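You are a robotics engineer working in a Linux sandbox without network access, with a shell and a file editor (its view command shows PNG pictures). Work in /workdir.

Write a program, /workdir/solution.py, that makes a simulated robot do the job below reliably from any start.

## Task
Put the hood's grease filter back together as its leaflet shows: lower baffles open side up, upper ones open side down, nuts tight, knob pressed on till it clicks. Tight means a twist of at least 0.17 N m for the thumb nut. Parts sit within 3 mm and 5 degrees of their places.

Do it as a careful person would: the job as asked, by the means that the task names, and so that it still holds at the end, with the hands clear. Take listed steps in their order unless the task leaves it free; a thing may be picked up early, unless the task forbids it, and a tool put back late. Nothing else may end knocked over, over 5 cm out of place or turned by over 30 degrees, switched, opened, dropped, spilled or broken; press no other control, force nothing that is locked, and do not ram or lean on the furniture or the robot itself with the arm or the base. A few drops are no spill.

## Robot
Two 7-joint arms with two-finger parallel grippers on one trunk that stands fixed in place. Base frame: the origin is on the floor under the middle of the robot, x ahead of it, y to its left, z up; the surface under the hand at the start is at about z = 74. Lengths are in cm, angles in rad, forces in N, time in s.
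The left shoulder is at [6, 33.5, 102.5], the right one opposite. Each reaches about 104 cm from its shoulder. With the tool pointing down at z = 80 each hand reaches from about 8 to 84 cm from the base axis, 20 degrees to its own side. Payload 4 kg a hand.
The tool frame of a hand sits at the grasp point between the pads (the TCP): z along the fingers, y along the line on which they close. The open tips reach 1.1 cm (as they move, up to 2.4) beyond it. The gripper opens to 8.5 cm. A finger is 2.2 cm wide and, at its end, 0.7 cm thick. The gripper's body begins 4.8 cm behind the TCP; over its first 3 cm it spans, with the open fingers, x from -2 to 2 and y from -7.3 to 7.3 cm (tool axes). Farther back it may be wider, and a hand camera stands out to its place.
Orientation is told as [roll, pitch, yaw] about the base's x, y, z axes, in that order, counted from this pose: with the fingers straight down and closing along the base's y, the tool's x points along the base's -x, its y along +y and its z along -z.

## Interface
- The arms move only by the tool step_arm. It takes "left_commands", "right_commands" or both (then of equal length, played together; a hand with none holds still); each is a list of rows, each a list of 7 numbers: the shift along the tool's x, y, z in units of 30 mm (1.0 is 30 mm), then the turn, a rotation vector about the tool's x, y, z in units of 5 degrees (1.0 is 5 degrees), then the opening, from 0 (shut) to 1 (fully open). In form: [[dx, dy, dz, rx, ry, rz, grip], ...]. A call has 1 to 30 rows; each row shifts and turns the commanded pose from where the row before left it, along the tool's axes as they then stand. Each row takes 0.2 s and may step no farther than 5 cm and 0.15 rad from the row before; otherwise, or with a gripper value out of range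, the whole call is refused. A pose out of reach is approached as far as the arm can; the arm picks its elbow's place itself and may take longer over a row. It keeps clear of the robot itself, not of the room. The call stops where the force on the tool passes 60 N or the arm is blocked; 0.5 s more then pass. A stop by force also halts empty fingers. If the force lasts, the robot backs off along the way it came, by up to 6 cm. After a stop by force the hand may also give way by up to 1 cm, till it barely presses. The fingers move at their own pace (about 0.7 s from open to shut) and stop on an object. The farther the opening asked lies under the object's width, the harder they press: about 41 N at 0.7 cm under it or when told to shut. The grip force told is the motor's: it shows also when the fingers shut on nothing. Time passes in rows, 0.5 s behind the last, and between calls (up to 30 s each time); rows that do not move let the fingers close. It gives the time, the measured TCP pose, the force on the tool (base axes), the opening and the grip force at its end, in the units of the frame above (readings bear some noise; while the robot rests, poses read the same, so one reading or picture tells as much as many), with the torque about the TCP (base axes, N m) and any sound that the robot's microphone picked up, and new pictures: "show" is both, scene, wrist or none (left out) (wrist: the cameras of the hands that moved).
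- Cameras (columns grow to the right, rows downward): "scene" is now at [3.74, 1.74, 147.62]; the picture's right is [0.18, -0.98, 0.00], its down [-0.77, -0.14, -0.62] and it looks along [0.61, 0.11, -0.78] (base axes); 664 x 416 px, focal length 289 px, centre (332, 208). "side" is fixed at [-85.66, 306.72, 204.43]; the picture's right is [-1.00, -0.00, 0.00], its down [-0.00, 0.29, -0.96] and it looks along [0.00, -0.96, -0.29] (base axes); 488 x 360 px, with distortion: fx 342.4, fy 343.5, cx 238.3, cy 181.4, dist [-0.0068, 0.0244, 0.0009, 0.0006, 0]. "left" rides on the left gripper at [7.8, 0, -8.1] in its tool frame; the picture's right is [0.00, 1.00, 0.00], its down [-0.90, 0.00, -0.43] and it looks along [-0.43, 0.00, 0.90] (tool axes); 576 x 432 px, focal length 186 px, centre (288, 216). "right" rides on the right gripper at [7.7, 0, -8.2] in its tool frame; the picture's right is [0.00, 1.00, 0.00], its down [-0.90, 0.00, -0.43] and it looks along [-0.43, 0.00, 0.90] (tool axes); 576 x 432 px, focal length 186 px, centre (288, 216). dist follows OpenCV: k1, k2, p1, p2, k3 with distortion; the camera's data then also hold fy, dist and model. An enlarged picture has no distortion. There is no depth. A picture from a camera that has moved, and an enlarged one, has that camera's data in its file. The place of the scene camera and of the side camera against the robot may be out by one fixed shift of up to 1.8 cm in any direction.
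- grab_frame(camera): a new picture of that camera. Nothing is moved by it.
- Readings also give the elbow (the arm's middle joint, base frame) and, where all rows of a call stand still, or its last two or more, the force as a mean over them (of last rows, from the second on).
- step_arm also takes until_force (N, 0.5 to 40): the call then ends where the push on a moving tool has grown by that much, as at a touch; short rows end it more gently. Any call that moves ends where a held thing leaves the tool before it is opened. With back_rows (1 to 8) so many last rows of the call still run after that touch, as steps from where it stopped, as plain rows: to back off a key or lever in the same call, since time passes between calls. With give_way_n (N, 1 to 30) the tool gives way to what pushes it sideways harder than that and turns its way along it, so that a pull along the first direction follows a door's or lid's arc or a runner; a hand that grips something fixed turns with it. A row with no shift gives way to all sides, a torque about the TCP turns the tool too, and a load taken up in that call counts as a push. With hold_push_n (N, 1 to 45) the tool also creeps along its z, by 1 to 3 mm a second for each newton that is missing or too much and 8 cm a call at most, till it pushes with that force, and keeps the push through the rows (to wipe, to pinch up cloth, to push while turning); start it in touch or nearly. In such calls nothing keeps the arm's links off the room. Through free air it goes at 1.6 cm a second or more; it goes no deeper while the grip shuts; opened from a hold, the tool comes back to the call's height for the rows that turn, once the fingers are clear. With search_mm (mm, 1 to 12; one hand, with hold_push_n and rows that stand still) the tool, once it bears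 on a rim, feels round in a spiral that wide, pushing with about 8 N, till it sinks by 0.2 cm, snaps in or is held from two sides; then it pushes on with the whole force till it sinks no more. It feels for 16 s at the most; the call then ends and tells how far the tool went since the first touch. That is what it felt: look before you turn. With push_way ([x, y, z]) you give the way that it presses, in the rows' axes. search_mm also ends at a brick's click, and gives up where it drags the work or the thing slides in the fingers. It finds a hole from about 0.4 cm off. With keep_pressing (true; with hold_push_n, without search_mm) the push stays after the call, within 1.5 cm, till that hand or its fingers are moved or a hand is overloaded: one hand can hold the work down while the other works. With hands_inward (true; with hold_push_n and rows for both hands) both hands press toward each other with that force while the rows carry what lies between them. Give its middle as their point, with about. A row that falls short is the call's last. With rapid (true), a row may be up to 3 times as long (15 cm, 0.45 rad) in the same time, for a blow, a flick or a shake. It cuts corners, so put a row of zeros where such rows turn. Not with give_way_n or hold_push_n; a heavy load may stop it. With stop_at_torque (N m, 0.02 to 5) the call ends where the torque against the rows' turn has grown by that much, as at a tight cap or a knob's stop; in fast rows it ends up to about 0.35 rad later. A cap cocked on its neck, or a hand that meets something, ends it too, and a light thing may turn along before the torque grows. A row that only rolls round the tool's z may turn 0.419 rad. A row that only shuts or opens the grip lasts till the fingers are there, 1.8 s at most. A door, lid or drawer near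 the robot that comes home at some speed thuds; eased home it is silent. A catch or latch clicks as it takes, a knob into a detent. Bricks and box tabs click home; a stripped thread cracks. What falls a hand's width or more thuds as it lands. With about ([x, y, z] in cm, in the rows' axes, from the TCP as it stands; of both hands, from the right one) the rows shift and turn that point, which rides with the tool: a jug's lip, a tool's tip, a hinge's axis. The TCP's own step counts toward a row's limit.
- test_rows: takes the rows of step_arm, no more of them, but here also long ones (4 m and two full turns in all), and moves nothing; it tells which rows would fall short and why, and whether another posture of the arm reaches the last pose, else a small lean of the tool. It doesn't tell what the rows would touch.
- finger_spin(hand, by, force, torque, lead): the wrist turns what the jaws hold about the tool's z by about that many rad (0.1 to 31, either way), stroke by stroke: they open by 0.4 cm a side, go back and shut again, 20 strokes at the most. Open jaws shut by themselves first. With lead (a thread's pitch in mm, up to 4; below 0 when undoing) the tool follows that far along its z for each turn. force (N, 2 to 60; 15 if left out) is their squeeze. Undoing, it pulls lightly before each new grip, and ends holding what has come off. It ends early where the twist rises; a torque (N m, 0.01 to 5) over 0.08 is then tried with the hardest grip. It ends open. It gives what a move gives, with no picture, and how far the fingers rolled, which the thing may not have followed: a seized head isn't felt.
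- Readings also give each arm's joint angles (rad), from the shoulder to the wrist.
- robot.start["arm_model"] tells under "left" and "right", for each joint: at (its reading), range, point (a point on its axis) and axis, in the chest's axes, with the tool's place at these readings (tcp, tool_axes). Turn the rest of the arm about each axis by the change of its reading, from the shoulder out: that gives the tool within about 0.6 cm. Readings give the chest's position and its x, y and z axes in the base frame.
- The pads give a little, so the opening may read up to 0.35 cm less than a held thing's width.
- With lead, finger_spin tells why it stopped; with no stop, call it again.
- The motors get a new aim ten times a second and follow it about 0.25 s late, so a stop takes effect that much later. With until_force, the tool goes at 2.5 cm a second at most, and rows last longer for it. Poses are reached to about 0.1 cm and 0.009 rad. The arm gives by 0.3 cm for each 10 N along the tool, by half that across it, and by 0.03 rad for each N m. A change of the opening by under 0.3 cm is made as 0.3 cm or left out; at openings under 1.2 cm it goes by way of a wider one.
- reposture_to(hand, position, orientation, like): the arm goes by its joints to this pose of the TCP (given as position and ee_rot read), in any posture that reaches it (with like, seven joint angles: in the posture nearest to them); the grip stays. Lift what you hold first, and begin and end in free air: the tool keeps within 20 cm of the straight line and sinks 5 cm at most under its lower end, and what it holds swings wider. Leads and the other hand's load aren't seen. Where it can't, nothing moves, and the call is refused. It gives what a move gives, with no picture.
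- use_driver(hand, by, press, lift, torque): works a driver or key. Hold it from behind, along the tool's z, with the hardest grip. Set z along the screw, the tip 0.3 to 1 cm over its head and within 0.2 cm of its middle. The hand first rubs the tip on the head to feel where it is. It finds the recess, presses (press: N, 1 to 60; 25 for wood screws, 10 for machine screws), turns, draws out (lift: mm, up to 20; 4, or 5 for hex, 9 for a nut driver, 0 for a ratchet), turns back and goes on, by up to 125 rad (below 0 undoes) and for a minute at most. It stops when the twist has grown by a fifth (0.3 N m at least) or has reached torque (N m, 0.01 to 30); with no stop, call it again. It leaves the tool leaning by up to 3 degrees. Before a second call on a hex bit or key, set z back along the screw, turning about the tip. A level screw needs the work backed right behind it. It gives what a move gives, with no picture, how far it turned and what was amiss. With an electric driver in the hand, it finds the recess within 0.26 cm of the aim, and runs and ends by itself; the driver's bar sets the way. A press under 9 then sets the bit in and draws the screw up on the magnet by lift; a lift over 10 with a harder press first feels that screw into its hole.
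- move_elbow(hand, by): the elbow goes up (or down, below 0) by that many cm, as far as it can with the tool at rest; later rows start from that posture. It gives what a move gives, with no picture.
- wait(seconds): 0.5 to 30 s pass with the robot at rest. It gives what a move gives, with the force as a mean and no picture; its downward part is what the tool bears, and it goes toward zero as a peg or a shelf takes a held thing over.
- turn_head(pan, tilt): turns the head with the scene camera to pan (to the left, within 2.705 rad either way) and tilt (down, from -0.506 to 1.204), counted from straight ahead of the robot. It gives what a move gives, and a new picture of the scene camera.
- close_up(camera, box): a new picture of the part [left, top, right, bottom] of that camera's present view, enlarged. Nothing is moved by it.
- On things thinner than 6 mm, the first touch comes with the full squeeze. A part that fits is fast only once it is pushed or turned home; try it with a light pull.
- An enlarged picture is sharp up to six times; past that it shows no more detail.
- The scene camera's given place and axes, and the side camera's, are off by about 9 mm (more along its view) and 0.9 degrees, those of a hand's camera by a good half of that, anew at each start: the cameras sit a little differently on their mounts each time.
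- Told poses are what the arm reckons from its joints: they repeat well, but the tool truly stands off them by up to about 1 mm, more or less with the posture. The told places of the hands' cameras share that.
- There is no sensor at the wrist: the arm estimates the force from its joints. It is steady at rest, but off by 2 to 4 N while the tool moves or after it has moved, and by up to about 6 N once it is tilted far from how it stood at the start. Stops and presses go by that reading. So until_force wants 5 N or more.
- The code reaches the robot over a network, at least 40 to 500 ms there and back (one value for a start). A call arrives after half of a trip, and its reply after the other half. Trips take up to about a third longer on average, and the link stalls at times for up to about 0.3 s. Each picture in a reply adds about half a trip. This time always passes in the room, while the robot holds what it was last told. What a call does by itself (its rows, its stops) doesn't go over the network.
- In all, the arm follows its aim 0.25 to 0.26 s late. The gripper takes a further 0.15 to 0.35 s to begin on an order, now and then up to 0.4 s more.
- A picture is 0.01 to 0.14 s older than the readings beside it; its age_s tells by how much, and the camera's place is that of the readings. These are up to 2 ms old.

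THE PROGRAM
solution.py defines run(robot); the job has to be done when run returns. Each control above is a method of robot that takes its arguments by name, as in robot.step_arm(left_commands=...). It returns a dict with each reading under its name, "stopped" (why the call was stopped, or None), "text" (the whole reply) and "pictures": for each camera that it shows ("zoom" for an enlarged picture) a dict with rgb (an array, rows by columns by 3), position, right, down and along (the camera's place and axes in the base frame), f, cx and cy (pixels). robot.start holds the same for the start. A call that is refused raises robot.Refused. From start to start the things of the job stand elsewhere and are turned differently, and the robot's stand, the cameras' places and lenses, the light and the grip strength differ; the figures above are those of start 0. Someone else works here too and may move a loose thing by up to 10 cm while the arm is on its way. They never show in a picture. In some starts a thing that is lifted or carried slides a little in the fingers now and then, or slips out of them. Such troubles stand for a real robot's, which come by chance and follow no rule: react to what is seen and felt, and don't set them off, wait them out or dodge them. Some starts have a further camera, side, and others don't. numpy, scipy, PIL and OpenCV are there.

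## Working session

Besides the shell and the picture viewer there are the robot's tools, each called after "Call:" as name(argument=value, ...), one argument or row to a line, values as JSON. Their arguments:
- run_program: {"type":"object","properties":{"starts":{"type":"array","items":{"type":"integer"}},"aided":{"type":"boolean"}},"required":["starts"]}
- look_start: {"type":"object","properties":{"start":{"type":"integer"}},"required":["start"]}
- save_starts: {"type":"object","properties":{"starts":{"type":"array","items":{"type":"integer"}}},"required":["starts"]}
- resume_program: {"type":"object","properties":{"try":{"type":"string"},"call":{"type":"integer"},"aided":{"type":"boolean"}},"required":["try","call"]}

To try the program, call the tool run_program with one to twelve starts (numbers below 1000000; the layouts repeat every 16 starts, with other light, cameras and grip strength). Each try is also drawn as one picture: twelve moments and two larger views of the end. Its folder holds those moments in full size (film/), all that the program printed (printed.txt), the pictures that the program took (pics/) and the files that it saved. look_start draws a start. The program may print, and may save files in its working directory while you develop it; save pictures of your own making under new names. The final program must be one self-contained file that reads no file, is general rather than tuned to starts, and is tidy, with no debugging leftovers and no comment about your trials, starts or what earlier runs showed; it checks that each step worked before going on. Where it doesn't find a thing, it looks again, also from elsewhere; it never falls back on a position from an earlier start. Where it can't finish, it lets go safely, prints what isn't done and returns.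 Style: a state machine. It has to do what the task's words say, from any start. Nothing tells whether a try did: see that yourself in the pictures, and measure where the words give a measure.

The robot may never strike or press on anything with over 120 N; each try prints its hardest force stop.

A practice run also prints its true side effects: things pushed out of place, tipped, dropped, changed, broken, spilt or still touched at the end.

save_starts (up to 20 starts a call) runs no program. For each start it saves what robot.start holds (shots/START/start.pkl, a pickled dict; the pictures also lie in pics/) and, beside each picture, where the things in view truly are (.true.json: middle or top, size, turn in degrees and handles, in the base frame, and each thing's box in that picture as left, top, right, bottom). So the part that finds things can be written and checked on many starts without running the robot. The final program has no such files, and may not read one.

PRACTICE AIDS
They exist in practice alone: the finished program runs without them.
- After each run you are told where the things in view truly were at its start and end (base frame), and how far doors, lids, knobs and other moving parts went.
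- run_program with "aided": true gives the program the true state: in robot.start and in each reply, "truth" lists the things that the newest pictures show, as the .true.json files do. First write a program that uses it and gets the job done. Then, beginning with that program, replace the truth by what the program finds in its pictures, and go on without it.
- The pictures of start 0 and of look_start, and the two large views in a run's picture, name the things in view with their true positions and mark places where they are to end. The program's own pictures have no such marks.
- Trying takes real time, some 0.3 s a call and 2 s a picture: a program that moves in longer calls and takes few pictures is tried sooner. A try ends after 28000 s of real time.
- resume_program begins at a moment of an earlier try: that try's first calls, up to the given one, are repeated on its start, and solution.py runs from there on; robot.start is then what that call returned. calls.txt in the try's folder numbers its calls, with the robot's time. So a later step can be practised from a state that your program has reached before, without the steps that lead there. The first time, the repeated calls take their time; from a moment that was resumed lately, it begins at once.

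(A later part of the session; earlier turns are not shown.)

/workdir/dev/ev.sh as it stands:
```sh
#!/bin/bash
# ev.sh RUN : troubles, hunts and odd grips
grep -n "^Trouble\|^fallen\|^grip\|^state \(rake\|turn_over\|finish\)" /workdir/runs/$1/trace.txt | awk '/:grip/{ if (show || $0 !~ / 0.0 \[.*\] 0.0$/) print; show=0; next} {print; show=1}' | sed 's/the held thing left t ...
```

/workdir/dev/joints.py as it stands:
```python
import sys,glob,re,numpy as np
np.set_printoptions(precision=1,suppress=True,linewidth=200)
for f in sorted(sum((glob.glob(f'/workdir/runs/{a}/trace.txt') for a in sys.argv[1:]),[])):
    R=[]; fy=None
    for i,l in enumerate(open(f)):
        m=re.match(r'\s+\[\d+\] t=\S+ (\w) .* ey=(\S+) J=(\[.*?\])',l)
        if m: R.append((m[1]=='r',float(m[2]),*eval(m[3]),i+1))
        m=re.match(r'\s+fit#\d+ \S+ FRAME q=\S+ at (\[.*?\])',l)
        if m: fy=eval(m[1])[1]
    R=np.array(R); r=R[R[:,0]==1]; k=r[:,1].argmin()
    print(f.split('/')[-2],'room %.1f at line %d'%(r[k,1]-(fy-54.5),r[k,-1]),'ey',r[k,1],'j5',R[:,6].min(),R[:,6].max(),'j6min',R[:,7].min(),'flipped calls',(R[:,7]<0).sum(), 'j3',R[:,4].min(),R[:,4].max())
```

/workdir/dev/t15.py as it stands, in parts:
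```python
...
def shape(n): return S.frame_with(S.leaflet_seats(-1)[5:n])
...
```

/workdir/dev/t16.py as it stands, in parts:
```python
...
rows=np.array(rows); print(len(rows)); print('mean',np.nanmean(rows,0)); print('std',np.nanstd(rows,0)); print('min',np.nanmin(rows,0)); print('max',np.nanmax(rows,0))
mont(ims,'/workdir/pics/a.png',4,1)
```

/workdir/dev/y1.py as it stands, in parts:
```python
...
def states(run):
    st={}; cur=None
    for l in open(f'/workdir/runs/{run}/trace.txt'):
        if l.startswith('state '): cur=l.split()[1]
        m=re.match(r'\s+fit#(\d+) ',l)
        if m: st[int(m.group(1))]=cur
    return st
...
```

Call:
run_program(
  starts=[112,113,114,115,116,117,118,119,120,121,122,123],
)

```text
start 112: the program ran to its end; ended at 1896 s after 776 calls; force stops 0; side effects: none; picture: runs/026_start112/film.png
truly, at the start (base frame, cm): filter frame middle [70.5, 1.5, 77.2], turned -90.0 degrees; baffle middle [70.0, 19.0, 75.8], turned -90.0 degrees; baffle middle [70.0, 24.6, 75.8], turned -90.0 degrees; baffle middle [70.0, 30.2, 75.8], turned -90.0 degrees; baffle middle [72.6, 35.8, 75.8], turned -94.0 degrees; baffle middle [60.8, 46.6, 75.5], turned 102.0 degrees; baffle middle [70.0, -16.0, 75.8], turned 90.0 degrees; baffle middle [70.0, -21.8, 75.8], turned 90.0 degrees; baffle middle [70.0, -27.6, 75.8], turned 90.0 degrees; baffle middle [70.0, -33.4, 75.8], turned 90.0 degrees; clamp bar middle [56.2, 16.5, 75.6], turned -90.0 degrees; clamp bar middle [56.2, -13.5, 75.6], turned -90.0 degrees; thumb nut middle [44.2, 0.9, 74.7], turned 177.0 degrees; thumb nut middle [50.8, 15.5, 75.9], turned -90.0 degrees; thumb nut middle [44.9, -4.5, 74.7], turned 25.0 degrees; thumb nut middle [46.6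, -10.4, 75.1], turned 62.0 degrees
truly, at the end (base frame, cm): filter frame middle [70.0, 1.3, 77.2], turned -91.0 degrees; baffle middle [69.9, -7.2, 76.2], turned -91.0 degrees; baffle middle [70.1, 9.7, 76.2], turned -91.0 degrees; baffle middle [70.0, 1.2, 76.2], turned -91.0 degrees; baffle middle [70.1, 5.5, 76.2], turned -91.0 degrees; baffle middle [69.9, -3.0, 76.2], turned 89.0 degrees; baffle middle [70.1, 7.5, 76.8], turned 89.0 degrees; baffle middle [70.1, 3.3, 76.8], turned 89.0 degrees; baffle middle [70.1, -0.9, 76.8], turned 89.0 degrees; baffle middle [70.0, -5.0, 76.8], turned 89.0 degrees; clamp bar middle [61.3, 1.3, 77.9], turned -91.0 degrees; clamp bar middle [78.8, 1.1, 77.9], turned -90.0 degrees; thumb nut middle [61.4, 13.0, 79.0], turned -57.0 degrees; thumb nut middle [79.0, 12.8, 79.0], turned 45.0 degrees; thumb nut middle [78.7, -10.4, 79.0], turned 131.0 degrees; thumb nut middle [61.1, -10.2, 79.0], turned -162.0 degrees
Done: the filter is together.
real time 3393 troubles 3 cpu 108

start 113: the program ran to its end; ended at 1697 s after 632 calls; force stops 0; side effects: none; picture: runs/026_start113/film.png
truly, at the start (base frame, cm): filter frame middle [69.5, 1.1, 77.2], turned -89.0 degrees; baffle middle [68.8, 18.6, 75.8], turned -89.0 degrees; baffle middle [68.8, 24.2, 75.8], turned -89.0 degrees; baffle middle [68.7, 29.8, 75.8], turned -89.0 degrees; baffle middle [68.7, 35.4, 75.8], turned -89.0 degrees; baffle middle [68.6, 41.0, 75.8], turned -89.0 degrees; baffle middle [69.2, -16.4, 75.8], turned 91.0 degrees; baffle middle [69.3, -22.2, 75.8], turned 91.0 degrees; baffle middle [69.4, -28.0, 75.8], turned 91.0 degrees; baffle middle [69.4, -33.8, 75.8], turned 91.0 degrees; clamp bar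 middle [55.1, 16.0, 75.6], turned -89.0 degrees; clamp bar middle [55.4, -14.0, 75.6], turned -89.0 degrees; thumb nut middle [42.8, 15.4, 74.7], turned -54.0 degrees; thumb nut middle [41.0, 0.4, 74.7], turned -7.0 degrees; thumb nut middle [49.9, -6.1, 75.9], turned -89.0 degrees; thumb nut middle [48.8, -15.4, 75.9], turned 39.0 degrees
truly, at the end (base frame, cm): filter frame middle [69.6, 0.9, 77.2], turned -90.0 degrees; baffle middle [69.6, -7.5, 76.2], turned -90.0 degrees; baffle middle [69.6, 9.3, 76.2], turned -90.0 degrees; baffle middle [69.6, -3.3, 76.2], turned -90.0 degrees; baffle middle [69.5, 0.9, 76.2], turned -90.0 degrees; baffle middle [69.6, 5.1, 76.2], turned -90.0 degrees; baffle middle [69.6, 7.2, 76.8], turned 90.0 degrees; baffle middle [69.6, 3.0, 76.8], turned 90.0 degrees; baffle middle [69.6, -1.2, 76.8], turned 90.0 degrees; baffle middle [69.6, -5.4, 76.8], turned 90.0 degrees; clamp bar middle [60.7, 0.9, 77.9], turned -90.0 degrees; clamp bar middle [78.4, 1.0, 77.9], turned -90.0 degrees; thumb nut middle [78.4, 12.5, 79.0], turned 64.0 degrees; thumb nut middle [60.8, -10.7, 79.0], turned 45.0 degrees; thumb nut middle [60.8, 12.5, 79.0], turned 55.0 degrees; thumb nut middle [78.4, -10.7, 79.0], turned 146.0 degrees
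Done: the filter is together.
real time 3003 troubles 0 cpu 70

start 114: the program ran to its end; ended at 1831 s after 642 calls; force stops 0; side effects: none; picture: runs/026_start114/film.png
truly, at the start (base frame, cm): filter frame middle [70.5, 6.5, 77.2], turned -90.0 degrees; baffle middle [70.0, 24.0, 75.8], turned -90.0 degrees; baffle middle [70.0, 29.6, 75.8], turned -90.0 degrees; baffle middle [70.0, 35.2, 75.8], turned -90.0 degrees; baffle middle [70.0, 40.8, 75.8], turned -90.0 degrees; baffle middle [72.7, 53.0, 74.6], turned 86.0 degrees; baffle middle [70.0, -11.0, 75.8], turned 90.0 degrees; baffle middle [70.0, -16.8, 75.8], turned 90.0 degrees; baffle middle [70.0, -22.6, 75.8], turned 90.0 degrees; baffle middle [70.0, -28.4, 75.8], turned 90.0 degrees; clamp bar middle [56.2, 21.5, 75.6], turned -90.0 degrees; clamp bar middle [56.2, -8.5, 75.6], turned -90.0 degrees; thumb nut middle [50.8, 13.5, 75.9], turned -90.0 degrees; thumb nut middle [41.0, 15.2, 74.7], turned -16.0 degrees; thumb nut middle [45.2, 1.2, 74.7], turned -13.0 degrees; thumb nut middle [46.7, -12.4, 75.2], turned -95.0 degrees
truly, at the end (base frame, cm): filter frame middle [70.1, 6.4, 77.2], turned -90.0 degrees; baffle middle [70.1, -2.0, 76.2], turned -90.0 degrees; baffle middle [70.2, 14.8, 76.2], turned -90.0 degrees; baffle middle [70.2, 2.2, 76.2], turned -90.0 degrees; baffle middle [70.1, 6.4, 76.2], turned -90.0 degrees; baffle middle [70.1, 10.7, 76.2], turned 90.0 degrees; baffle middle [70.2, 12.8, 76.8], turned 90.0 degrees; baffle middle [70.1, 8.5, 76.8], turned 90.0 degrees; baffle middle [70.1, 4.4, 76.8], turned 90.0 degrees; baffle middle [70.2, 0.1, 76.8], turned 90.0 degrees; clamp bar middle [79.0, 6.4, 77.9], turned -90.0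 degrees; clamp bar middle [61.4, 6.4, 77.9], turned -90.0 degrees; thumb nut middle [79.0, 18.0, 79.0], turned 51.0 degrees; thumb nut middle [61.4, 18.1, 79.0], turned 96.0 degrees; thumb nut middle [61.3, -5.1, 79.0], turned 130.0 degrees; thumb nut middle [78.9, -5.2, 79.0], turned 98.0 degrees
Done: the filter is together.
real time 3419 troubles 0 cpu 78

start 115: the program ran to its end; ended at 1699 s after 691 calls; force stops 0; side effects: none; picture: runs/026_start115/film.png
truly, at the start (base frame, cm): filter frame middle [70.5, 1.5, 77.2], turned -90.0 degrees; baffle middle [70.0, 19.0, 75.8], turned -90.0 degrees; baffle middle [70.0, 24.6, 75.8], turned -90.0 degrees; baffle middle [70.0, 30.2, 75.8], turned -90.0 degrees; baffle middle [70.0, 35.8, 75.8], turned -90.0 degrees; baffle middle [60.6, 44.7, 75.8], turned 114.0 degrees; baffle middle [70.0, -16.0, 75.8], turned 90.0 degrees; baffle middle [70.0, -21.8, 75.8], turned 90.0 degrees; baffle middle [70.0, -27.6, 75.8], turned 90.0 degrees; baffle middle [70.0, -33.4, 75.8], turned 90.0 degrees; clamp bar middle [56.2, 16.5, 75.6], turned -90.0 degrees; clamp bar middle [56.2, -13.5, 75.6], turned -90.0 degrees; thumb nut middle [50.8, 8.5, 75.9], turned -90.0 degrees; thumb nut middle [43.6, -4.8, 74.7], turned -29.0 degrees; thumb nut middle [42.8, -0.1, 74.7], turned 74.0 degrees; thumb nut middle [52.4, -15.9, 75.9], turned 78.0 degrees
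truly, at the end (base frame, cm): filter frame middle [70.2, 1.3, 77.2], turned -90.0 degrees; baffle middle [70.2, -7.1, 76.2], turned -90.0 degrees; baffle middle [70.4, 9.8, 76.2], turned -90.0 degrees; baffle middle [70.2, -2.9, 76.2], turned -90.0 degrees; baffle middle [70.3, 1.3, 76.2], turned -90.0 degrees; baffle middle [70.3, 5.5, 76.2], turned 90.0 degrees; baffle middle [70.3, 7.7, 76.8], turned 90.0 degrees; baffle middle [70.3, 3.4, 76.8], turned 90.0 degrees; baffle middle [70.3, -0.7, 76.8], turned 90.0 degrees; baffle middle [70.3, -4.9, 76.8], turned 90.0 degrees; clamp bar middle [61.4, 1.4, 77.9], turned -90.0 degrees; clamp bar middle [79.0, 1.2, 77.9], turned -90.0 degrees; thumb nut middle [79.1, 12.9, 79.0], turned 20.0 degrees; thumb nut middle [61.4, -10.2, 79.0], turned 63.0 degrees; thumb nut middle [61.5, 13.0, 79.0], turned -164.0 degrees; thumb nut middle [79.0, -10.3, 79.0], turned -180.0 degrees
Done: the filter is together.
real time 3313 troubles 2 cpu 87

start 116: the program ran to its end; ended at 1775 s after 659 calls; force stops 0; side effects: none; picture: runs/026_start116/film.png
truly, at the start (base frame, cm): filter frame middle [70.5, 6.5, 77.2], turned -90.0 degrees; baffle middle [70.0, 24.0, 75.8], turned -90.0 degrees; baffle middle [70.0, 29.6, 75.8], turned -90.0 degrees; baffle middle [72.4, 36.3, 75.8], turned -89.0 degrees; baffle middle [70.0, 40.8, 75.8], turned -90.0 degrees; baffle middle [70.3, 49.3, 75.8], turned 71.0 degrees; baffle middle [70.0, -11.0, 75.8], turned 90.0 degrees; baffle middle [70.0, -16.8, 75.8], turned 90.0 degrees; baffle middle [70.0, -22.6, 75.8], turned 90.0 degrees; baffle middle [70.0, -28.4, 75.8], turned 90.0 degrees; clamp bar middle [56.2, 21.5, 75.6], turned -90.0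 degrees; clamp bar middle [56.2, -8.5, 75.6], turned -90.0 degrees; thumb nut middle [45.0, 20.5, 74.7], turned -121.0 degrees; thumb nut middle [50.8, 20.5, 75.9], turned -90.0 degrees; thumb nut middle [44.0, 6.1, 74.7], turned 101.0 degrees; thumb nut middle [48.1, -5.0, 75.9], turned -46.0 degrees
truly, at the end (base frame, cm): filter frame middle [70.0, 6.2, 77.2], turned -90.0 degrees; baffle middle [70.0, -2.3, 76.2], turned -90.0 degrees; baffle middle [70.0, 14.6, 76.2], turned -90.0 degrees; baffle middle [70.0, 2.0, 76.2], turned -91.0 degrees; baffle middle [70.0, 6.2, 76.2], turned -90.0 degrees; baffle middle [70.0, 10.4, 76.2], turned 89.0 degrees; baffle middle [70.0, 12.5, 76.8], turned 90.0 degrees; baffle middle [70.0, 8.4, 76.8], turned 90.0 degrees; baffle middle [69.9, 4.2, 76.8], turned 90.0 degrees; baffle middle [69.9, 0.0, 76.8], turned 90.0 degrees; clamp bar middle [61.2, 6.3, 77.9], turned -90.0 degrees; clamp bar middle [78.7, 6.3, 77.9], turned -90.0 degrees; thumb nut middle [78.8, 17.8, 79.0], turned -5.0 degrees; thumb nut middle [61.2, 17.9, 79.0], turned 44.0 degrees; thumb nut middle [61.1, -5.3, 79.0], turned -139.0 degrees; thumb nut middle [78.7, -5.4, 79.0], turned 60.0 degrees
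Done: the filter is together.
real time 3408 troubles 0 cpu 73

start 117: the program ran to its end; ended at 2004 s after 784 calls; force stops 0; side effects: none; picture: runs/026_start117/film.png
truly, at the start (base frame, cm): filter frame middle [70.5, 1.5, 77.2], turned -90.0 degrees; baffle middle [70.0, 19.0, 75.8], turned -90.0 degrees; baffle middle [70.0, 24.6, 75.8], turned -90.0 degrees; baffle middle [70.0, 30.2, 75.8], turned -90.0 degrees; baffle middle [70.0, 35.8, 75.8], turned -90.0 degrees; baffle middle [70.4, 43.6, 75.8], turned 77.0 degrees; baffle middle [70.0, -16.0, 75.8], turned 90.0 degrees; baffle middle [70.0, -21.8, 75.8], turned 90.0 degrees; baffle middle [70.0, -27.6, 75.8], turned 90.0 degrees; baffle middle [70.0, -33.4, 75.8], turned 90.0 degrees; clamp bar middle [56.2, 16.5, 75.6], turned -90.0 degrees; clamp bar middle [56.2, -13.5, 75.6], turned -90.0 degrees; thumb nut middle [50.8, 8.5, 75.9], turned -90.0 degrees; thumb nut middle [44.0, 11.5, 74.7], turned -78.0 degrees; thumb nut middle [44.3, -2.3, 74.7], turned -4.0 degrees; thumb nut middle [51.2, -15.2, 75.9], turned 56.0 degrees
truly, at the end (base frame, cm): filter frame middle [70.3, 1.5, 77.2], turned -90.0 degrees; baffle middle [70.3, -6.9, 76.2], turned -90.0 degrees; baffle middle [70.4, 9.9, 76.2], turned -91.0 degrees; baffle middle [70.2, -2.7, 76.2], turned -91.0 degrees; baffle middle [70.3, 1.5, 76.2], turned -91.0 degrees; baffle middle [70.3, 5.7, 76.2], turned 89.0 degrees; baffle middle [70.3, 7.7, 76.8], turned 90.0 degrees; baffle middle [70.3, 3.6, 76.8], turned 90.0 degrees; baffle middle [70.2, -0.6, 76.8], turned 90.0 degrees; baffle middle [70.3, -4.8, 76.8], turned 90.0 degrees; clamp bar middle [61.5, 1.6, 77.9], turned -91.0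 degrees; clamp bar middle [79.1, 1.3, 77.9], turned -90.0 degrees; thumb nut middle [61.6, 13.1, 79.0], turned 16.0 degrees; thumb nut middle [79.2, 13.0, 79.0], turned 41.0 degrees; thumb nut middle [79.0, -10.2, 79.0], turned 86.0 degrees; thumb nut middle [61.4, -10.1, 79.0], turned 135.0 degrees
Done: the filter is together.
real time 3564 troubles 3 cpu 97

start 118: the program ran to its end; ended at 1819 s after 691 calls; force stops 0; side effects: none; picture: runs/026_start118/film.png
truly, at the start (base frame, cm): filter frame middle [70.8, 1.7, 77.2], turned -90.0 degrees; baffle middle [70.3, 19.2, 75.8], turned -90.0 degrees; baffle middle [70.3, 24.8, 75.8], turned -90.0 degrees; baffle middle [70.3, 30.4, 75.8], turned -90.0 degrees; baffle middle [70.3, 36.0, 75.8], turned -90.0 degrees; baffle middle [70.3, 41.6, 75.8], turned -90.0 degrees; baffle middle [70.4, -15.8, 75.8], turned 90.0 degrees; baffle middle [70.4, -21.6, 75.8], turned 90.0 degrees; baffle middle [70.4, -27.4, 75.8], turned 90.0 degrees; baffle middle [70.4, -33.2, 75.8], turned 90.0 degrees; clamp bar middle [56.5, 16.7, 75.6], turned -90.0 degrees; clamp bar middle [56.6, -13.3, 75.6], turned -90.0 degrees; thumb nut middle [41.6, 8.8, 74.7], turned -138.0 degrees; thumb nut middle [45.3, -6.2, 74.7], turned -89.0 degrees; thumb nut middle [44.6, 16.9, 74.7], turned 76.0 degrees; thumb nut middle [58.0, -33.3, 75.9], turned 110.0 degrees
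truly, at the end (base frame, cm): filter frame middle [70.6, 1.4, 77.2], turned -90.0 degrees; baffle middle [70.6, -7.0, 76.2], turned -90.0 degrees; baffle middle [70.7, 9.8, 76.2], turned -90.0 degrees; baffle middle [70.5, -2.8, 76.2], turned -90.0 degrees; baffle middle [70.6, 1.4, 76.2], turned -91.0 degrees; baffle middle [70.6, 5.6, 76.2], turned -91.0 degrees; baffle middle [70.7, 7.7, 76.8], turned 90.0 degrees; baffle middle [70.6, 3.5, 76.8], turned 90.0 degrees; baffle middle [70.7, -0.7, 76.8], turned 90.0 degrees; baffle middle [70.6, -4.9, 76.8], turned 90.0 degrees; clamp bar middle [79.4, 1.3, 77.9], turned -90.0 degrees; clamp bar middle [61.8, 1.4, 77.9], turned -91.0 degrees; thumb nut middle [61.8, -10.2, 79.0], turned -36.0 degrees; thumb nut middle [79.4, -10.3, 79.0], turned 25.0 degrees; thumb nut middle [79.5, 12.9, 79.0], turned -171.0 degrees; thumb nut middle [61.9, 13.0, 79.0], turned -97.0 degrees
Done: the filter is together.
real time 3249 troubles 1 cpu 85

start 119: the program ran to its end; ended at 1848 s after 627 calls; force stops 0; side effects: none; picture: runs/026_start119/film.png
truly, at the start (base frame, cm): filter frame middle [75.5, -3.5, 77.2], turned -90.0 degrees; baffle middle [75.0, 14.0, 75.8], turned -90.0 degrees; baffle middle [75.0, 19.6, 75.8], turned -90.0 degrees; baffle middle [75.0, 25.2, 75.8], turned -90.0 degrees; baffle middle [75.0, 30.8, 75.8], turned -90.0 degrees; baffle middle [75.0, 36.4, 75.8], turned -90.0 degrees; baffle middle [75.0, -21.0, 75.8], turned 90.0 degrees; baffle middle [75.0, -26.8, 75.8], turned 90.0 degrees; baffle middle [75.0, -32.6, 75.8], turned 90.0 degrees; baffle middle [75.0, -38.4, 75.8], turned 90.0 degrees; clamp bar middle [61.2, 11.5, 75.6], turned -90.0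 degrees; clamp bar middle [62.2, -26.6, 75.6], turned 94.0 degrees; thumb nut middle [48.7, 5.1, 74.7], turned 66.0 degrees; thumb nut middle [46.9, -7.7, 74.7], turned 153.0 degrees; thumb nut middle [46.2, -1.6, 74.7], turned -155.0 degrees; thumb nut middle [53.7, -23.3, 75.9], turned -85.0 degrees
truly, at the end (base frame, cm): filter frame middle [75.2, -3.5, 77.2], turned -90.0 degrees; baffle middle [75.2, -11.9, 76.2], turned -90.0 degrees; baffle middle [75.1, 5.0, 76.2], turned -90.0 degrees; baffle middle [75.2, -7.7, 76.2], turned -90.0 degrees; baffle middle [75.1, -3.5, 76.2], turned -90.0 degrees; baffle middle [75.1, 0.7, 76.2], turned -90.0 degrees; baffle middle [75.2, 2.9, 76.8], turned 90.0 degrees; baffle middle [75.2, -1.4, 76.8], turned 90.0 degrees; baffle middle [75.2, -5.6, 76.8], turned 90.0 degrees; baffle middle [75.1, -9.8, 76.8], turned 90.0 degrees; clamp bar middle [84.0, -3.4, 77.9], turned -90.0 degrees; clamp bar middle [66.4, -3.4, 77.9], turned -90.0 degrees; thumb nut middle [84.0, 8.1, 79.0], turned 156.0 degrees; thumb nut middle [66.4, -15.1, 79.0], turned -150.0 degrees; thumb nut middle [66.4, 8.1, 79.0], turned -28.0 degrees; thumb nut middle [84.0, -15.1, 79.0], turned 20.0 degrees
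Done: the filter is together.
real time 3310 troubles 0 cpu 75

start 120: the program ran to its end; ended at 1811 s after 635 calls; force stops 0; side effects: none; picture: runs/026_start120/film.png
truly, at the start (base frame, cm): filter frame middle [74.5, -1.0, 77.2], turned -89.0 degrees; baffle middle [73.6, 16.5, 75.8], turned -89.0 degrees; baffle middle [73.6, 22.1, 75.8], turned -89.0 degrees; baffle middle [73.5, 27.7, 75.8], turned -89.0 degrees; baffle middle [73.4, 33.3, 75.8], turned -89.0 degrees; baffle middle [76.5, 43.6, 75.6], turned 84.0 degrees; baffle middle [74.3, -18.5, 75.8], turned 91.0 degrees; baffle middle [74.4, -24.3, 75.8], turned 91.0 degrees; baffle middle [74.5, -30.1, 75.8], turned 91.0 degrees; baffle middle [74.6, -35.9, 75.8], turned 91.0 degrees; clamp bar middle [59.9, 13.8, 75.6], turned -89.0 degrees; clamp bar middle [71.1, -43.9, 75.6], turned -5.0 degrees; thumb nut middle [47.1, 14.9, 74.7], turned 58.0 degrees; thumb nut middle [46.5, -1.6, 74.7], turned 2.0 degrees; thumb nut middle [46.1, 4.3, 74.7], turned -36.0 degrees; thumb nut middle [50.3, -17.2, 75.2], turned 94.0 degrees
truly, at the end (base frame, cm): filter frame middle [74.1, -1.0, 77.2], turned -89.0 degrees; baffle middle [74.3, -9.4, 76.2], turned -89.0 degrees; baffle middle [74.0, 7.4, 76.2], turned -90.0 degrees; baffle middle [74.2, -5.3, 76.2], turned -89.0 degrees; baffle middle [74.2, -1.0, 76.2], turned -89.0 degrees; baffle middle [74.1, 3.2, 76.2], turned 91.0 degrees; baffle middle [74.0, 5.3, 76.8], turned 91.0 degrees; baffle middle [74.1, 1.1, 76.8], turned 91.0 degrees; baffle middle [74.2, -3.1, 76.8], turned 90.0 degrees; baffle middle [74.2, -7.3, 76.8], turned 91.0 degrees; clamp bar middle [82.9, -0.8, 77.9], turned -89.0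 degrees; clamp bar middle [65.4, -1.1, 77.9], turned 91.0 degrees; thumb nut middle [82.8, 10.7, 79.0], turned 167.0 degrees; thumb nut middle [83.1, -12.5, 79.0], turned 113.0 degrees; thumb nut middle [65.5, -12.7, 79.0], turned 74.0 degrees; thumb nut middle [65.2, 10.4, 79.0], turned 24.0 degrees
Done: the filter is together.
real time 3308 troubles 0 cpu 79

start 121: the program ran to its end; ended at 2350 s after 916 calls; force stops 0; side effects: none; picture: runs/026_start121/film.png
truly, at the start (base frame, cm): filter frame middle [75.5, 6.5, 77.2], turned -90.0 degrees; baffle middle [75.0, 24.0, 75.8], turned -90.0 degrees; baffle middle [75.0, 29.6, 75.8], turned -90.0 degrees; baffle middle [75.0, 35.2, 75.8], turned -90.0 degrees; baffle middle [75.0, 40.8, 75.8], turned -90.0 degrees; baffle middle [68.9, 50.2, 75.8], turned 88.0 degrees; baffle middle [75.0, -11.0, 75.8], turned 90.0 degrees; baffle middle [75.0, -16.8, 75.8], turned 90.0 degrees; baffle middle [75.0, -22.6, 75.8], turned 90.0 degrees; baffle middle [75.0, -28.4, 75.8], turned 90.0 degrees; clamp bar middle [61.2, 21.5, 75.6], turned -90.0 degrees; clamp bar middle [61.2, -8.5, 75.6], turned -90.0 degrees; thumb nut middle [47.2, 18.8, 74.7], turned -54.0 degrees; thumb nut middle [45.9, 12.8, 74.7], turned -97.0 degrees; thumb nut middle [46.3, 1.0, 74.7], turned 31.0 degrees; thumb nut middle [51.8, -5.6, 75.2], turned -107.0 degrees
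truly, at the end (base frame, cm): filter frame middle [75.0, 6.2, 77.2], turned -91.0 degrees; baffle middle [75.0, -2.2, 76.2], turned -91.0 degrees; baffle middle [75.0, 14.7, 76.2], turned -90.0 degrees; baffle middle [74.9, 2.0, 76.2], turned -90.0 degrees; baffle middle [75.0, 6.3, 76.2], turned -91.0 degrees; baffle middle [75.0, 10.5, 76.2], turned 89.0 degrees; baffle middle [75.0, 12.6, 76.8], turned 90.0 degrees; baffle middle [75.0, 8.3, 76.8], turned 90.0 degrees; baffle middle [75.0, 4.2, 76.8], turned 90.0 degrees; baffle middle [74.9, 0.0, 76.8], turned 90.0 degrees; clamp bar middle [66.3, 6.3, 77.9], turned -91.0 degrees; clamp bar middle [83.8, 6.1, 77.9], turned -91.0 degrees; thumb nut middle [83.9, 17.8, 79.0], turned 16.0 degrees; thumb nut middle [66.3, 17.9, 79.0], turned -28.0 degrees; thumb nut middle [66.1, -5.3, 79.0], turned 127.0 degrees; thumb nut middle [83.7, -5.4, 79.0], turned 42.0 degrees
Done: the filter is together.
real time 4304 troubles 3 cpu 114

start 122: the program ran to its end; ended at 1861 s after 782 calls; force stops 0; side effects: none; picture: runs/026_start122/film.png
truly, at the start (base frame, cm): filter frame middle [75.2, 0.2, 77.2], turned -89.0 degrees; baffle middle [52.8, 26.3, 75.8], turned -14.0 degrees; baffle middle [74.4, 23.3, 75.8], turned -89.0 degrees; baffle middle [74.3, 28.9, 75.8], turned -89.0 degrees; baffle middle [74.2, 34.5, 75.8], turned -89.0 degrees; baffle middle [74.2, 40.1, 75.8], turned -89.0 degrees; baffle middle [75.0, -17.3, 75.8], turned 91.0 degrees; baffle middle [75.0, -23.1, 75.8], turned 91.0 degrees; baffle middle [75.1, -28.9, 75.8], turned 91.0 degrees; baffle middle [75.2, -34.7, 75.8], turned 91.0 degrees; clamp bar middle [60.7, 15.0, 75.6], turned -89.0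 degrees; clamp bar middle [61.1, -15.0, 75.6], turned -89.0 degrees; thumb nut middle [55.4, 6.9, 75.9], turned -89.0 degrees; thumb nut middle [55.3, 13.9, 75.9], turned -89.0 degrees; thumb nut middle [48.4, 9.2, 74.7], turned 87.0 degrees; thumb nut middle [51.2, -12.1, 75.2], turned -89.0 degrees
truly, at the end (base frame, cm): filter frame middle [74.9, 0.0, 77.2], turned -90.0 degrees; baffle middle [74.9, 8.4, 76.2], turned -90.0 degrees; baffle middle [74.9, -8.5, 76.2], turned -90.0 degrees; baffle middle [74.9, -4.2, 76.2], turned -89.0 degrees; baffle middle [74.8, -0.1, 76.2], turned -89.0 degrees; baffle middle [74.9, 4.1, 76.2], turned -90.0 degrees; baffle middle [74.8, 6.3, 76.8], turned 90.0 degrees; baffle middle [74.9, 2.1, 76.8], turned 90.0 degrees; baffle middle [74.9, -2.2, 76.8], turned 90.0 degrees; baffle middle [74.9, -6.3, 76.8], turned 90.0 degrees; clamp bar middle [66.1, 0.0, 77.9], turned -90.0 degrees; clamp bar middle [83.6, -0.1, 77.9], turned -90.0 degrees; thumb nut middle [66.1, -11.7, 79.0], turned -31.0 degrees; thumb nut middle [66.0, 11.5, 79.0], turned -3.0 degrees; thumb nut middle [83.6, 11.6, 79.0], turned 174.0 degrees; thumb nut middle [83.7, -11.6, 79.0], turned 138.0 degrees
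Done: the filter is together.
real time 3415 troubles 2 cpu 99

start 123: the program ran to its end; ended at 1816 s after 625 calls; force stops 0; side effects: none; picture: runs/026_start123/film.png
truly, at the start (base frame, cm): filter frame middle [70.5, 1.5, 77.2], turned -90.0 degrees; baffle middle [70.0, 19.0, 75.8], turned -90.0 degrees; baffle middle [70.0, 24.6, 75.8], turned -90.0 degrees; baffle middle [70.0, 30.2, 75.8], turned -90.0 degrees; baffle middle [70.0, 35.8, 75.8], turned -90.0 degrees; baffle middle [72.5, 40.8, 75.8], turned -86.0 degrees; baffle middle [70.0, -16.0, 75.8], turned 90.0 degrees; baffle middle [70.0, -21.8, 75.8], turned 90.0 degrees; baffle middle [70.0, -27.6, 75.8], turned 90.0 degrees; baffle middle [70.0, -33.4, 75.8], turned 90.0 degrees; clamp bar middle [56.2, 16.5, 75.6], turned -90.0 degrees; clamp bar middle [66.3, -40.0, 75.6], turned -9.0 degrees; thumb nut middle [42.9, 16.8, 74.7], turned 114.0 degrees; thumb nut middle [44.5, 0.6, 74.7], turned -136.0 degrees; thumb nut middle [44.3, -4.6, 74.7], turned 62.0 degrees; thumb nut middle [50.8, -14.7, 75.9], turned -73.0 degrees
truly, at the end (base frame, cm): filter frame middle [70.4, 1.3, 77.2], turned -90.0 degrees; baffle middle [70.3, -7.2, 76.2], turned -90.0 degrees; baffle middle [70.4, 9.7, 76.2], turned -90.0 degrees; baffle middle [70.4, -3.0, 76.2], turned -90.0 degrees; baffle middle [70.4, 1.2, 76.2], turned -90.0 degrees; baffle middle [70.4, 5.5, 76.2], turned -90.0 degrees; baffle middle [70.5, 7.6, 76.8], turned 90.0 degrees; baffle middle [70.5, 3.4, 76.8], turned 90.0 degrees; baffle middle [70.4, -0.8, 76.8], turned 90.0 degrees; baffle middle [70.3, -5.0, 76.8], turned 90.0 degrees; clamp bar middle [79.2, 1.3, 77.9], turned -90.0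 degrees; clamp bar middle [61.6, 1.2, 77.9], turned 90.0 degrees; thumb nut middle [79.3, 12.8, 79.0], turned -133.0 degrees; thumb nut middle [61.7, 12.9, 79.0], turned -7.0 degrees; thumb nut middle [61.6, -10.3, 79.0], turned 151.0 degrees; thumb nut middle [79.2, -10.4, 79.0], turned 32.0 degrees
Done: the filter is together.
real time 3319 troubles 1 cpu 80
```

```bash
cd /workdir; cp -r src old/src_026; for s in 112 115 117 118 121 122 123; do echo == $s; dev/ev.sh 026_start$s | grep -v finish | cut -c1-130; done; python3 dev/joints.py '026*'; python3 dev/stats.py '026*' | grep -E "height|over|slide" | cut -c1-200
```

```text
== 112
267:T: (left hand): SLIP
321:grip lower baffle left 0 3.0 0.0 [60.4 -2.8 75.7] 0.0
329:T: (left hand): SLIP
388:grip lower baffle left 0 3.0 0.3 [60.4 -2.8 75.7] 0.0
531:T: the upper baffle has moved
572:grip upper baffle right 0.4 3.0 0.0 [ 69.9 -19.5 75.2] 0.0
775:grip thumb nut left 0.26 2.47 0.99 [ 42.7 -10.4 74. ] 0.0
== 115
106:T: (left hand): SLIP
160:grip clamp bar right 0 1.78 0.0 [ 42.7 -22.6 74. ] 0.0
690:T: the thumb nut has moved
720:grip thumb nut left 0.0 2.47 0.0 [69.4 13. 78.2] 0.0
== 117
97:T: the clamp bar has moved
145:grip clamp bar right 0 1.78 0.0 [ 42.6 -19.4 74. ] 0.0
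361:T: (left hand): SLIP
407:grip lower baffle left 1.5 0.15 0.0 [67.5 19.4 75.2] 0.0
652:T: the frame is not where it was
690:grip thumb nut right 0.0 2.47 0.0 [ 36.1 -15.1 74. ] 0.0
== 118
98:T: the clamp bar has moved
147:grip clamp bar right 0 1.78 0.0 [ 52. -28.4 75.2] 0.0
== 121
194:grip thumb nut left 2.46 2.47 1.25 [47.9 -8.6 74. ] 0.0
307:T: the lower baffle has moved
354:grip lower baffle left 0 3.0 0.0 [62.1 2.3 75.7] 0.0
611:T: the frame is not where it was
654:grip clamp bar left 0 1.78 0.0 [43.2 38.9 74. ] 0.0
818:T: the frame is not where it was
863:grip clamp bar right 0 1.78 0.0 [67.4 6.9 77.4] 0.0
== 122
213:grip thumb nut left 2.72 2.47 1.52 [ 45.9 -12.1 74. ] 0.0
273:T: (left hand): SLIP
316:fallen#0 v45 LOWER from [66.7 4.3 75.8] -> LOWER g=242 mid [68.6 9.8 78.4] tilt 43 | truth None
319:grip lower baffle left 2.1 0.15 0.75 [68.6 19.2 75.2] 0.0
662:T: (left hand): SLIP
692:grip clamp bar right 0 1.78 0.0 [70.4 0.3 77.5] 0.0
== 123
208:T: the fingers hold 0.0 cm, not 3.0 cm
255:grip lower baffle left 0 3.0 0.0 [60.5 -2.7 75.7] 0.0
026_start112 room 17.2 at line 655 ey -36.11 j5 -0.9 0.9 j6min 0.2 flipped calls 0 j3 -0.9 1.0
026_start113 room 14.9 at line 104 ey -38.7 j5 -0.8 0.9 j6min 0.2 flipped calls 0 j3 -0.9 0.9
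026_start114 room 12.2 at line 144 ey -35.79 j5 -0.7 1.4 j6min 0.2 flipped calls 0 j3 -1.0 0.8
026_start115 room 12.5 at line 154 ey -40.62 j5 -0.7 0.9 j6min 0.2 flipped calls 0 j3 -0.9 0.8
026_start116 room 13.6 at line 849 ey -34.6 j5 -0.7 0.9 j6min 0.2 flipped calls 0 j3 -1.0 0.9
026_start117 room 14.6 at line 719 ey -38.48 j5 -0.7 0.9 j6min 0.1 flipped calls 0 j3 -0.9 1.1
026_start118 room 9.8 at line 789 ey -43.32 j5 -0.8 0.7 j6min 0.2 flipped calls 0 j3 -0.8 0.9
026_start119 room 21.9 at line 145 ey -36.2 j5 -0.8 0.8 j6min 0.2 flipped calls 0 j3 -0.9 0.9
026_start120 room 20.0 at line 862 ey -35.5 j5 -0.8 0.9 j6min 0.2 flipped calls 0 j3 -1.0 0.9
026_start121 room 5.1 at line 145 ey -43.09 j5 -0.8 1.3 j6min 0.3 flipped calls 0 j3 -1.0 0.9
026_start122 room 15.3 at line 688 ey -39.21 j5 -0.9 0.9 j6min 0.2 flipped calls 0 j3 -1.0 1.0
026_start123 room 18.4 at line 814 ey -34.8 j5 -0.9 0.9 j6min 0.2 flipped calls 0 j3 -1.0 1.0
  height [-0.1  -0.11  0.02 -0.02 -0.03  0.02  0.03  0.01  0.08  0.01  0.15  0.61  0.59  0.88  0.58  0.08]
  over [ 0.07  0.07  0.18  0.08  0.09 -0.01]
  slide 505 UPPER 0.83 [-0.09  0.1  -0.44  0.    0.01 -0.  ]
  height [-0.03 -0.11  0.08  0.05  0.01  0.19  0.   -0.01 -0.07  0.14 -0.17  0.52  0.61  0.89  0.45  0.04]
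  over [ 0.    0.04  0.06  0.03  0.08 -0.04]
  height [-0.03 -0.05  0.05  0.06  0.07  0.09  0.03  0.01 -0.02  0.   -0.08  0.64  0.66  0.64  0.74  0.05]
  over [ 0.03  0.1   0.04  0.16  0.05 -0.05]
  height [-0.1  -0.05  0.06 -0.08 -0.04  0.04  0.   -0.04 -0.04  0.19  0.15  0.56  0.68  0.49  0.68  0.09]
  over [ 0.11  0.11 -0.01  0.06  0.07 -0.05]
  height [-0.07 -0.05  0.07  0.05  0.08 -0.09  0.14  0.01  0.    0.07 -0.06  0.63  0.72  0.59  0.58  0.04]
  over [ 0.04  0.05  0.03  0.06  0.06 -0.04]
  height [ 0.   -0.03  0.09  0.08  0.1   0.12  0.13  0.11  0.09 -0.   -0.27  0.5   0.57  0.92  0.6   0.09]
  over [ 0.05  0.03  0.07  0.09  0.11 -0.03]
  height [-0.03 -0.09  0.08  0.07  0.11 -0.02  0.06 -0.   -0.04  1.62  1.58 -0.17  1.84 -0.03  0.57  0.7   0.6   0.62  0.04]
  over [ 0.03  0.04 -0.03  0.12  0.02 -0.08]
  height [-0.06 -0.19  0.06  0.05  0.05  0.07  0.03  0.04  0.06 -0.02  1.84 -0.    0.65  0.61  0.99  0.68 -0.06]
  over [ 0.07  0.09  0.03  0.03  0.08 -0.03]
  height [-0.09  0.04  0.    0.    0.1   0.06  0.12  0.01 -0.   -0.15  0.01  0.58  0.66  0.63  0.49  0.06]
  over [ 0.06  0.03  0.02  0.04  0.1  -0.03]
  height [-0.17 -0.06  0.01  0.04  0.11  0.09  0.02  0.01  0.09  0.07  0.07  0.54  0.69  0.69  0.7   0.11]
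  over [0.1  0.14 0.12 0.17 0.13 0.02]
  slide 608 BAR 0.67 [-0.45 -0.01 -0.12  0.    0.01 -0.01]
  slide 609 BAR 0.98 [ 0.01  0.05 -0.33 -0.    0.05 -0.02]
  height [-0.11 -0.04  0.11  0.05  0.07  0.11  0.02 -0.    0.01 -0.01  0.88 -0.05  0.65  0.65  0.88  0.73  0.1 ]
  over [0.15 0.13 0.06 0.06 0.1  0.  ]
  slide 430 LOWER 0.69 [-0.04  0.01 -0.24  0.    0.01 -0.  ]
  slide 431 LOWER 0.74 [ 0.02 -0.02 -0.36 -0.    0.03 -0.  ]
  slide 628 UPPER 0.89 [-0.07  0.05 -0.3  -0.    0.    0.  ]
  slide 760 BAR 0.81 [ 0.21 -0.01  0.1   0.   -0.01 -0.  ]
  height [-0.08 -0.07  0.13  0.02  0.02  0.02  0.06  0.01  0.03 -0.    0.93  0.13  0.74  0.68  0.62  0.67  0.08]
  over [ 0.12  0.13  0.04  0.11  0.08 -0.05]
  slide 567 BAR 0.87 [ 0.29 -0.04  0.12  0.   -0.02 -0.  ]
```

```bash
cd /workdir; cat > dev/ends.py <<'EOF'
import sys,glob,cv2,numpy as np
ims=[]
for d in sorted(glob.glob('/workdir/runs/'+sys.argv[1])):
    f=sorted(glob.glob(d+'/film/*.png'))[-1]; im=cv2.imread(f); h,w=im.shape[:2]
    c=im[int(h*.25):int(h*.8),int(w*.25):int(w*.8)]; c=cv2.resize(c,(560,350),interpolation=cv2.INTER_CUBIC)
    cv2.putText(c,d.split('/')[-1],(5,20),0,.7,(0,0,255),2); ims.append(c)
while len(ims)%3: ims.append(ims[0]*0)
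cv2.imwrite('/workdir/pics/a.png',np.vstack([np.hstack(ims[i:i+3]) for i in range(0,len(ims),3)]))
EOF
python3 dev/ends.py '026*'
```

```text
(no output)
```

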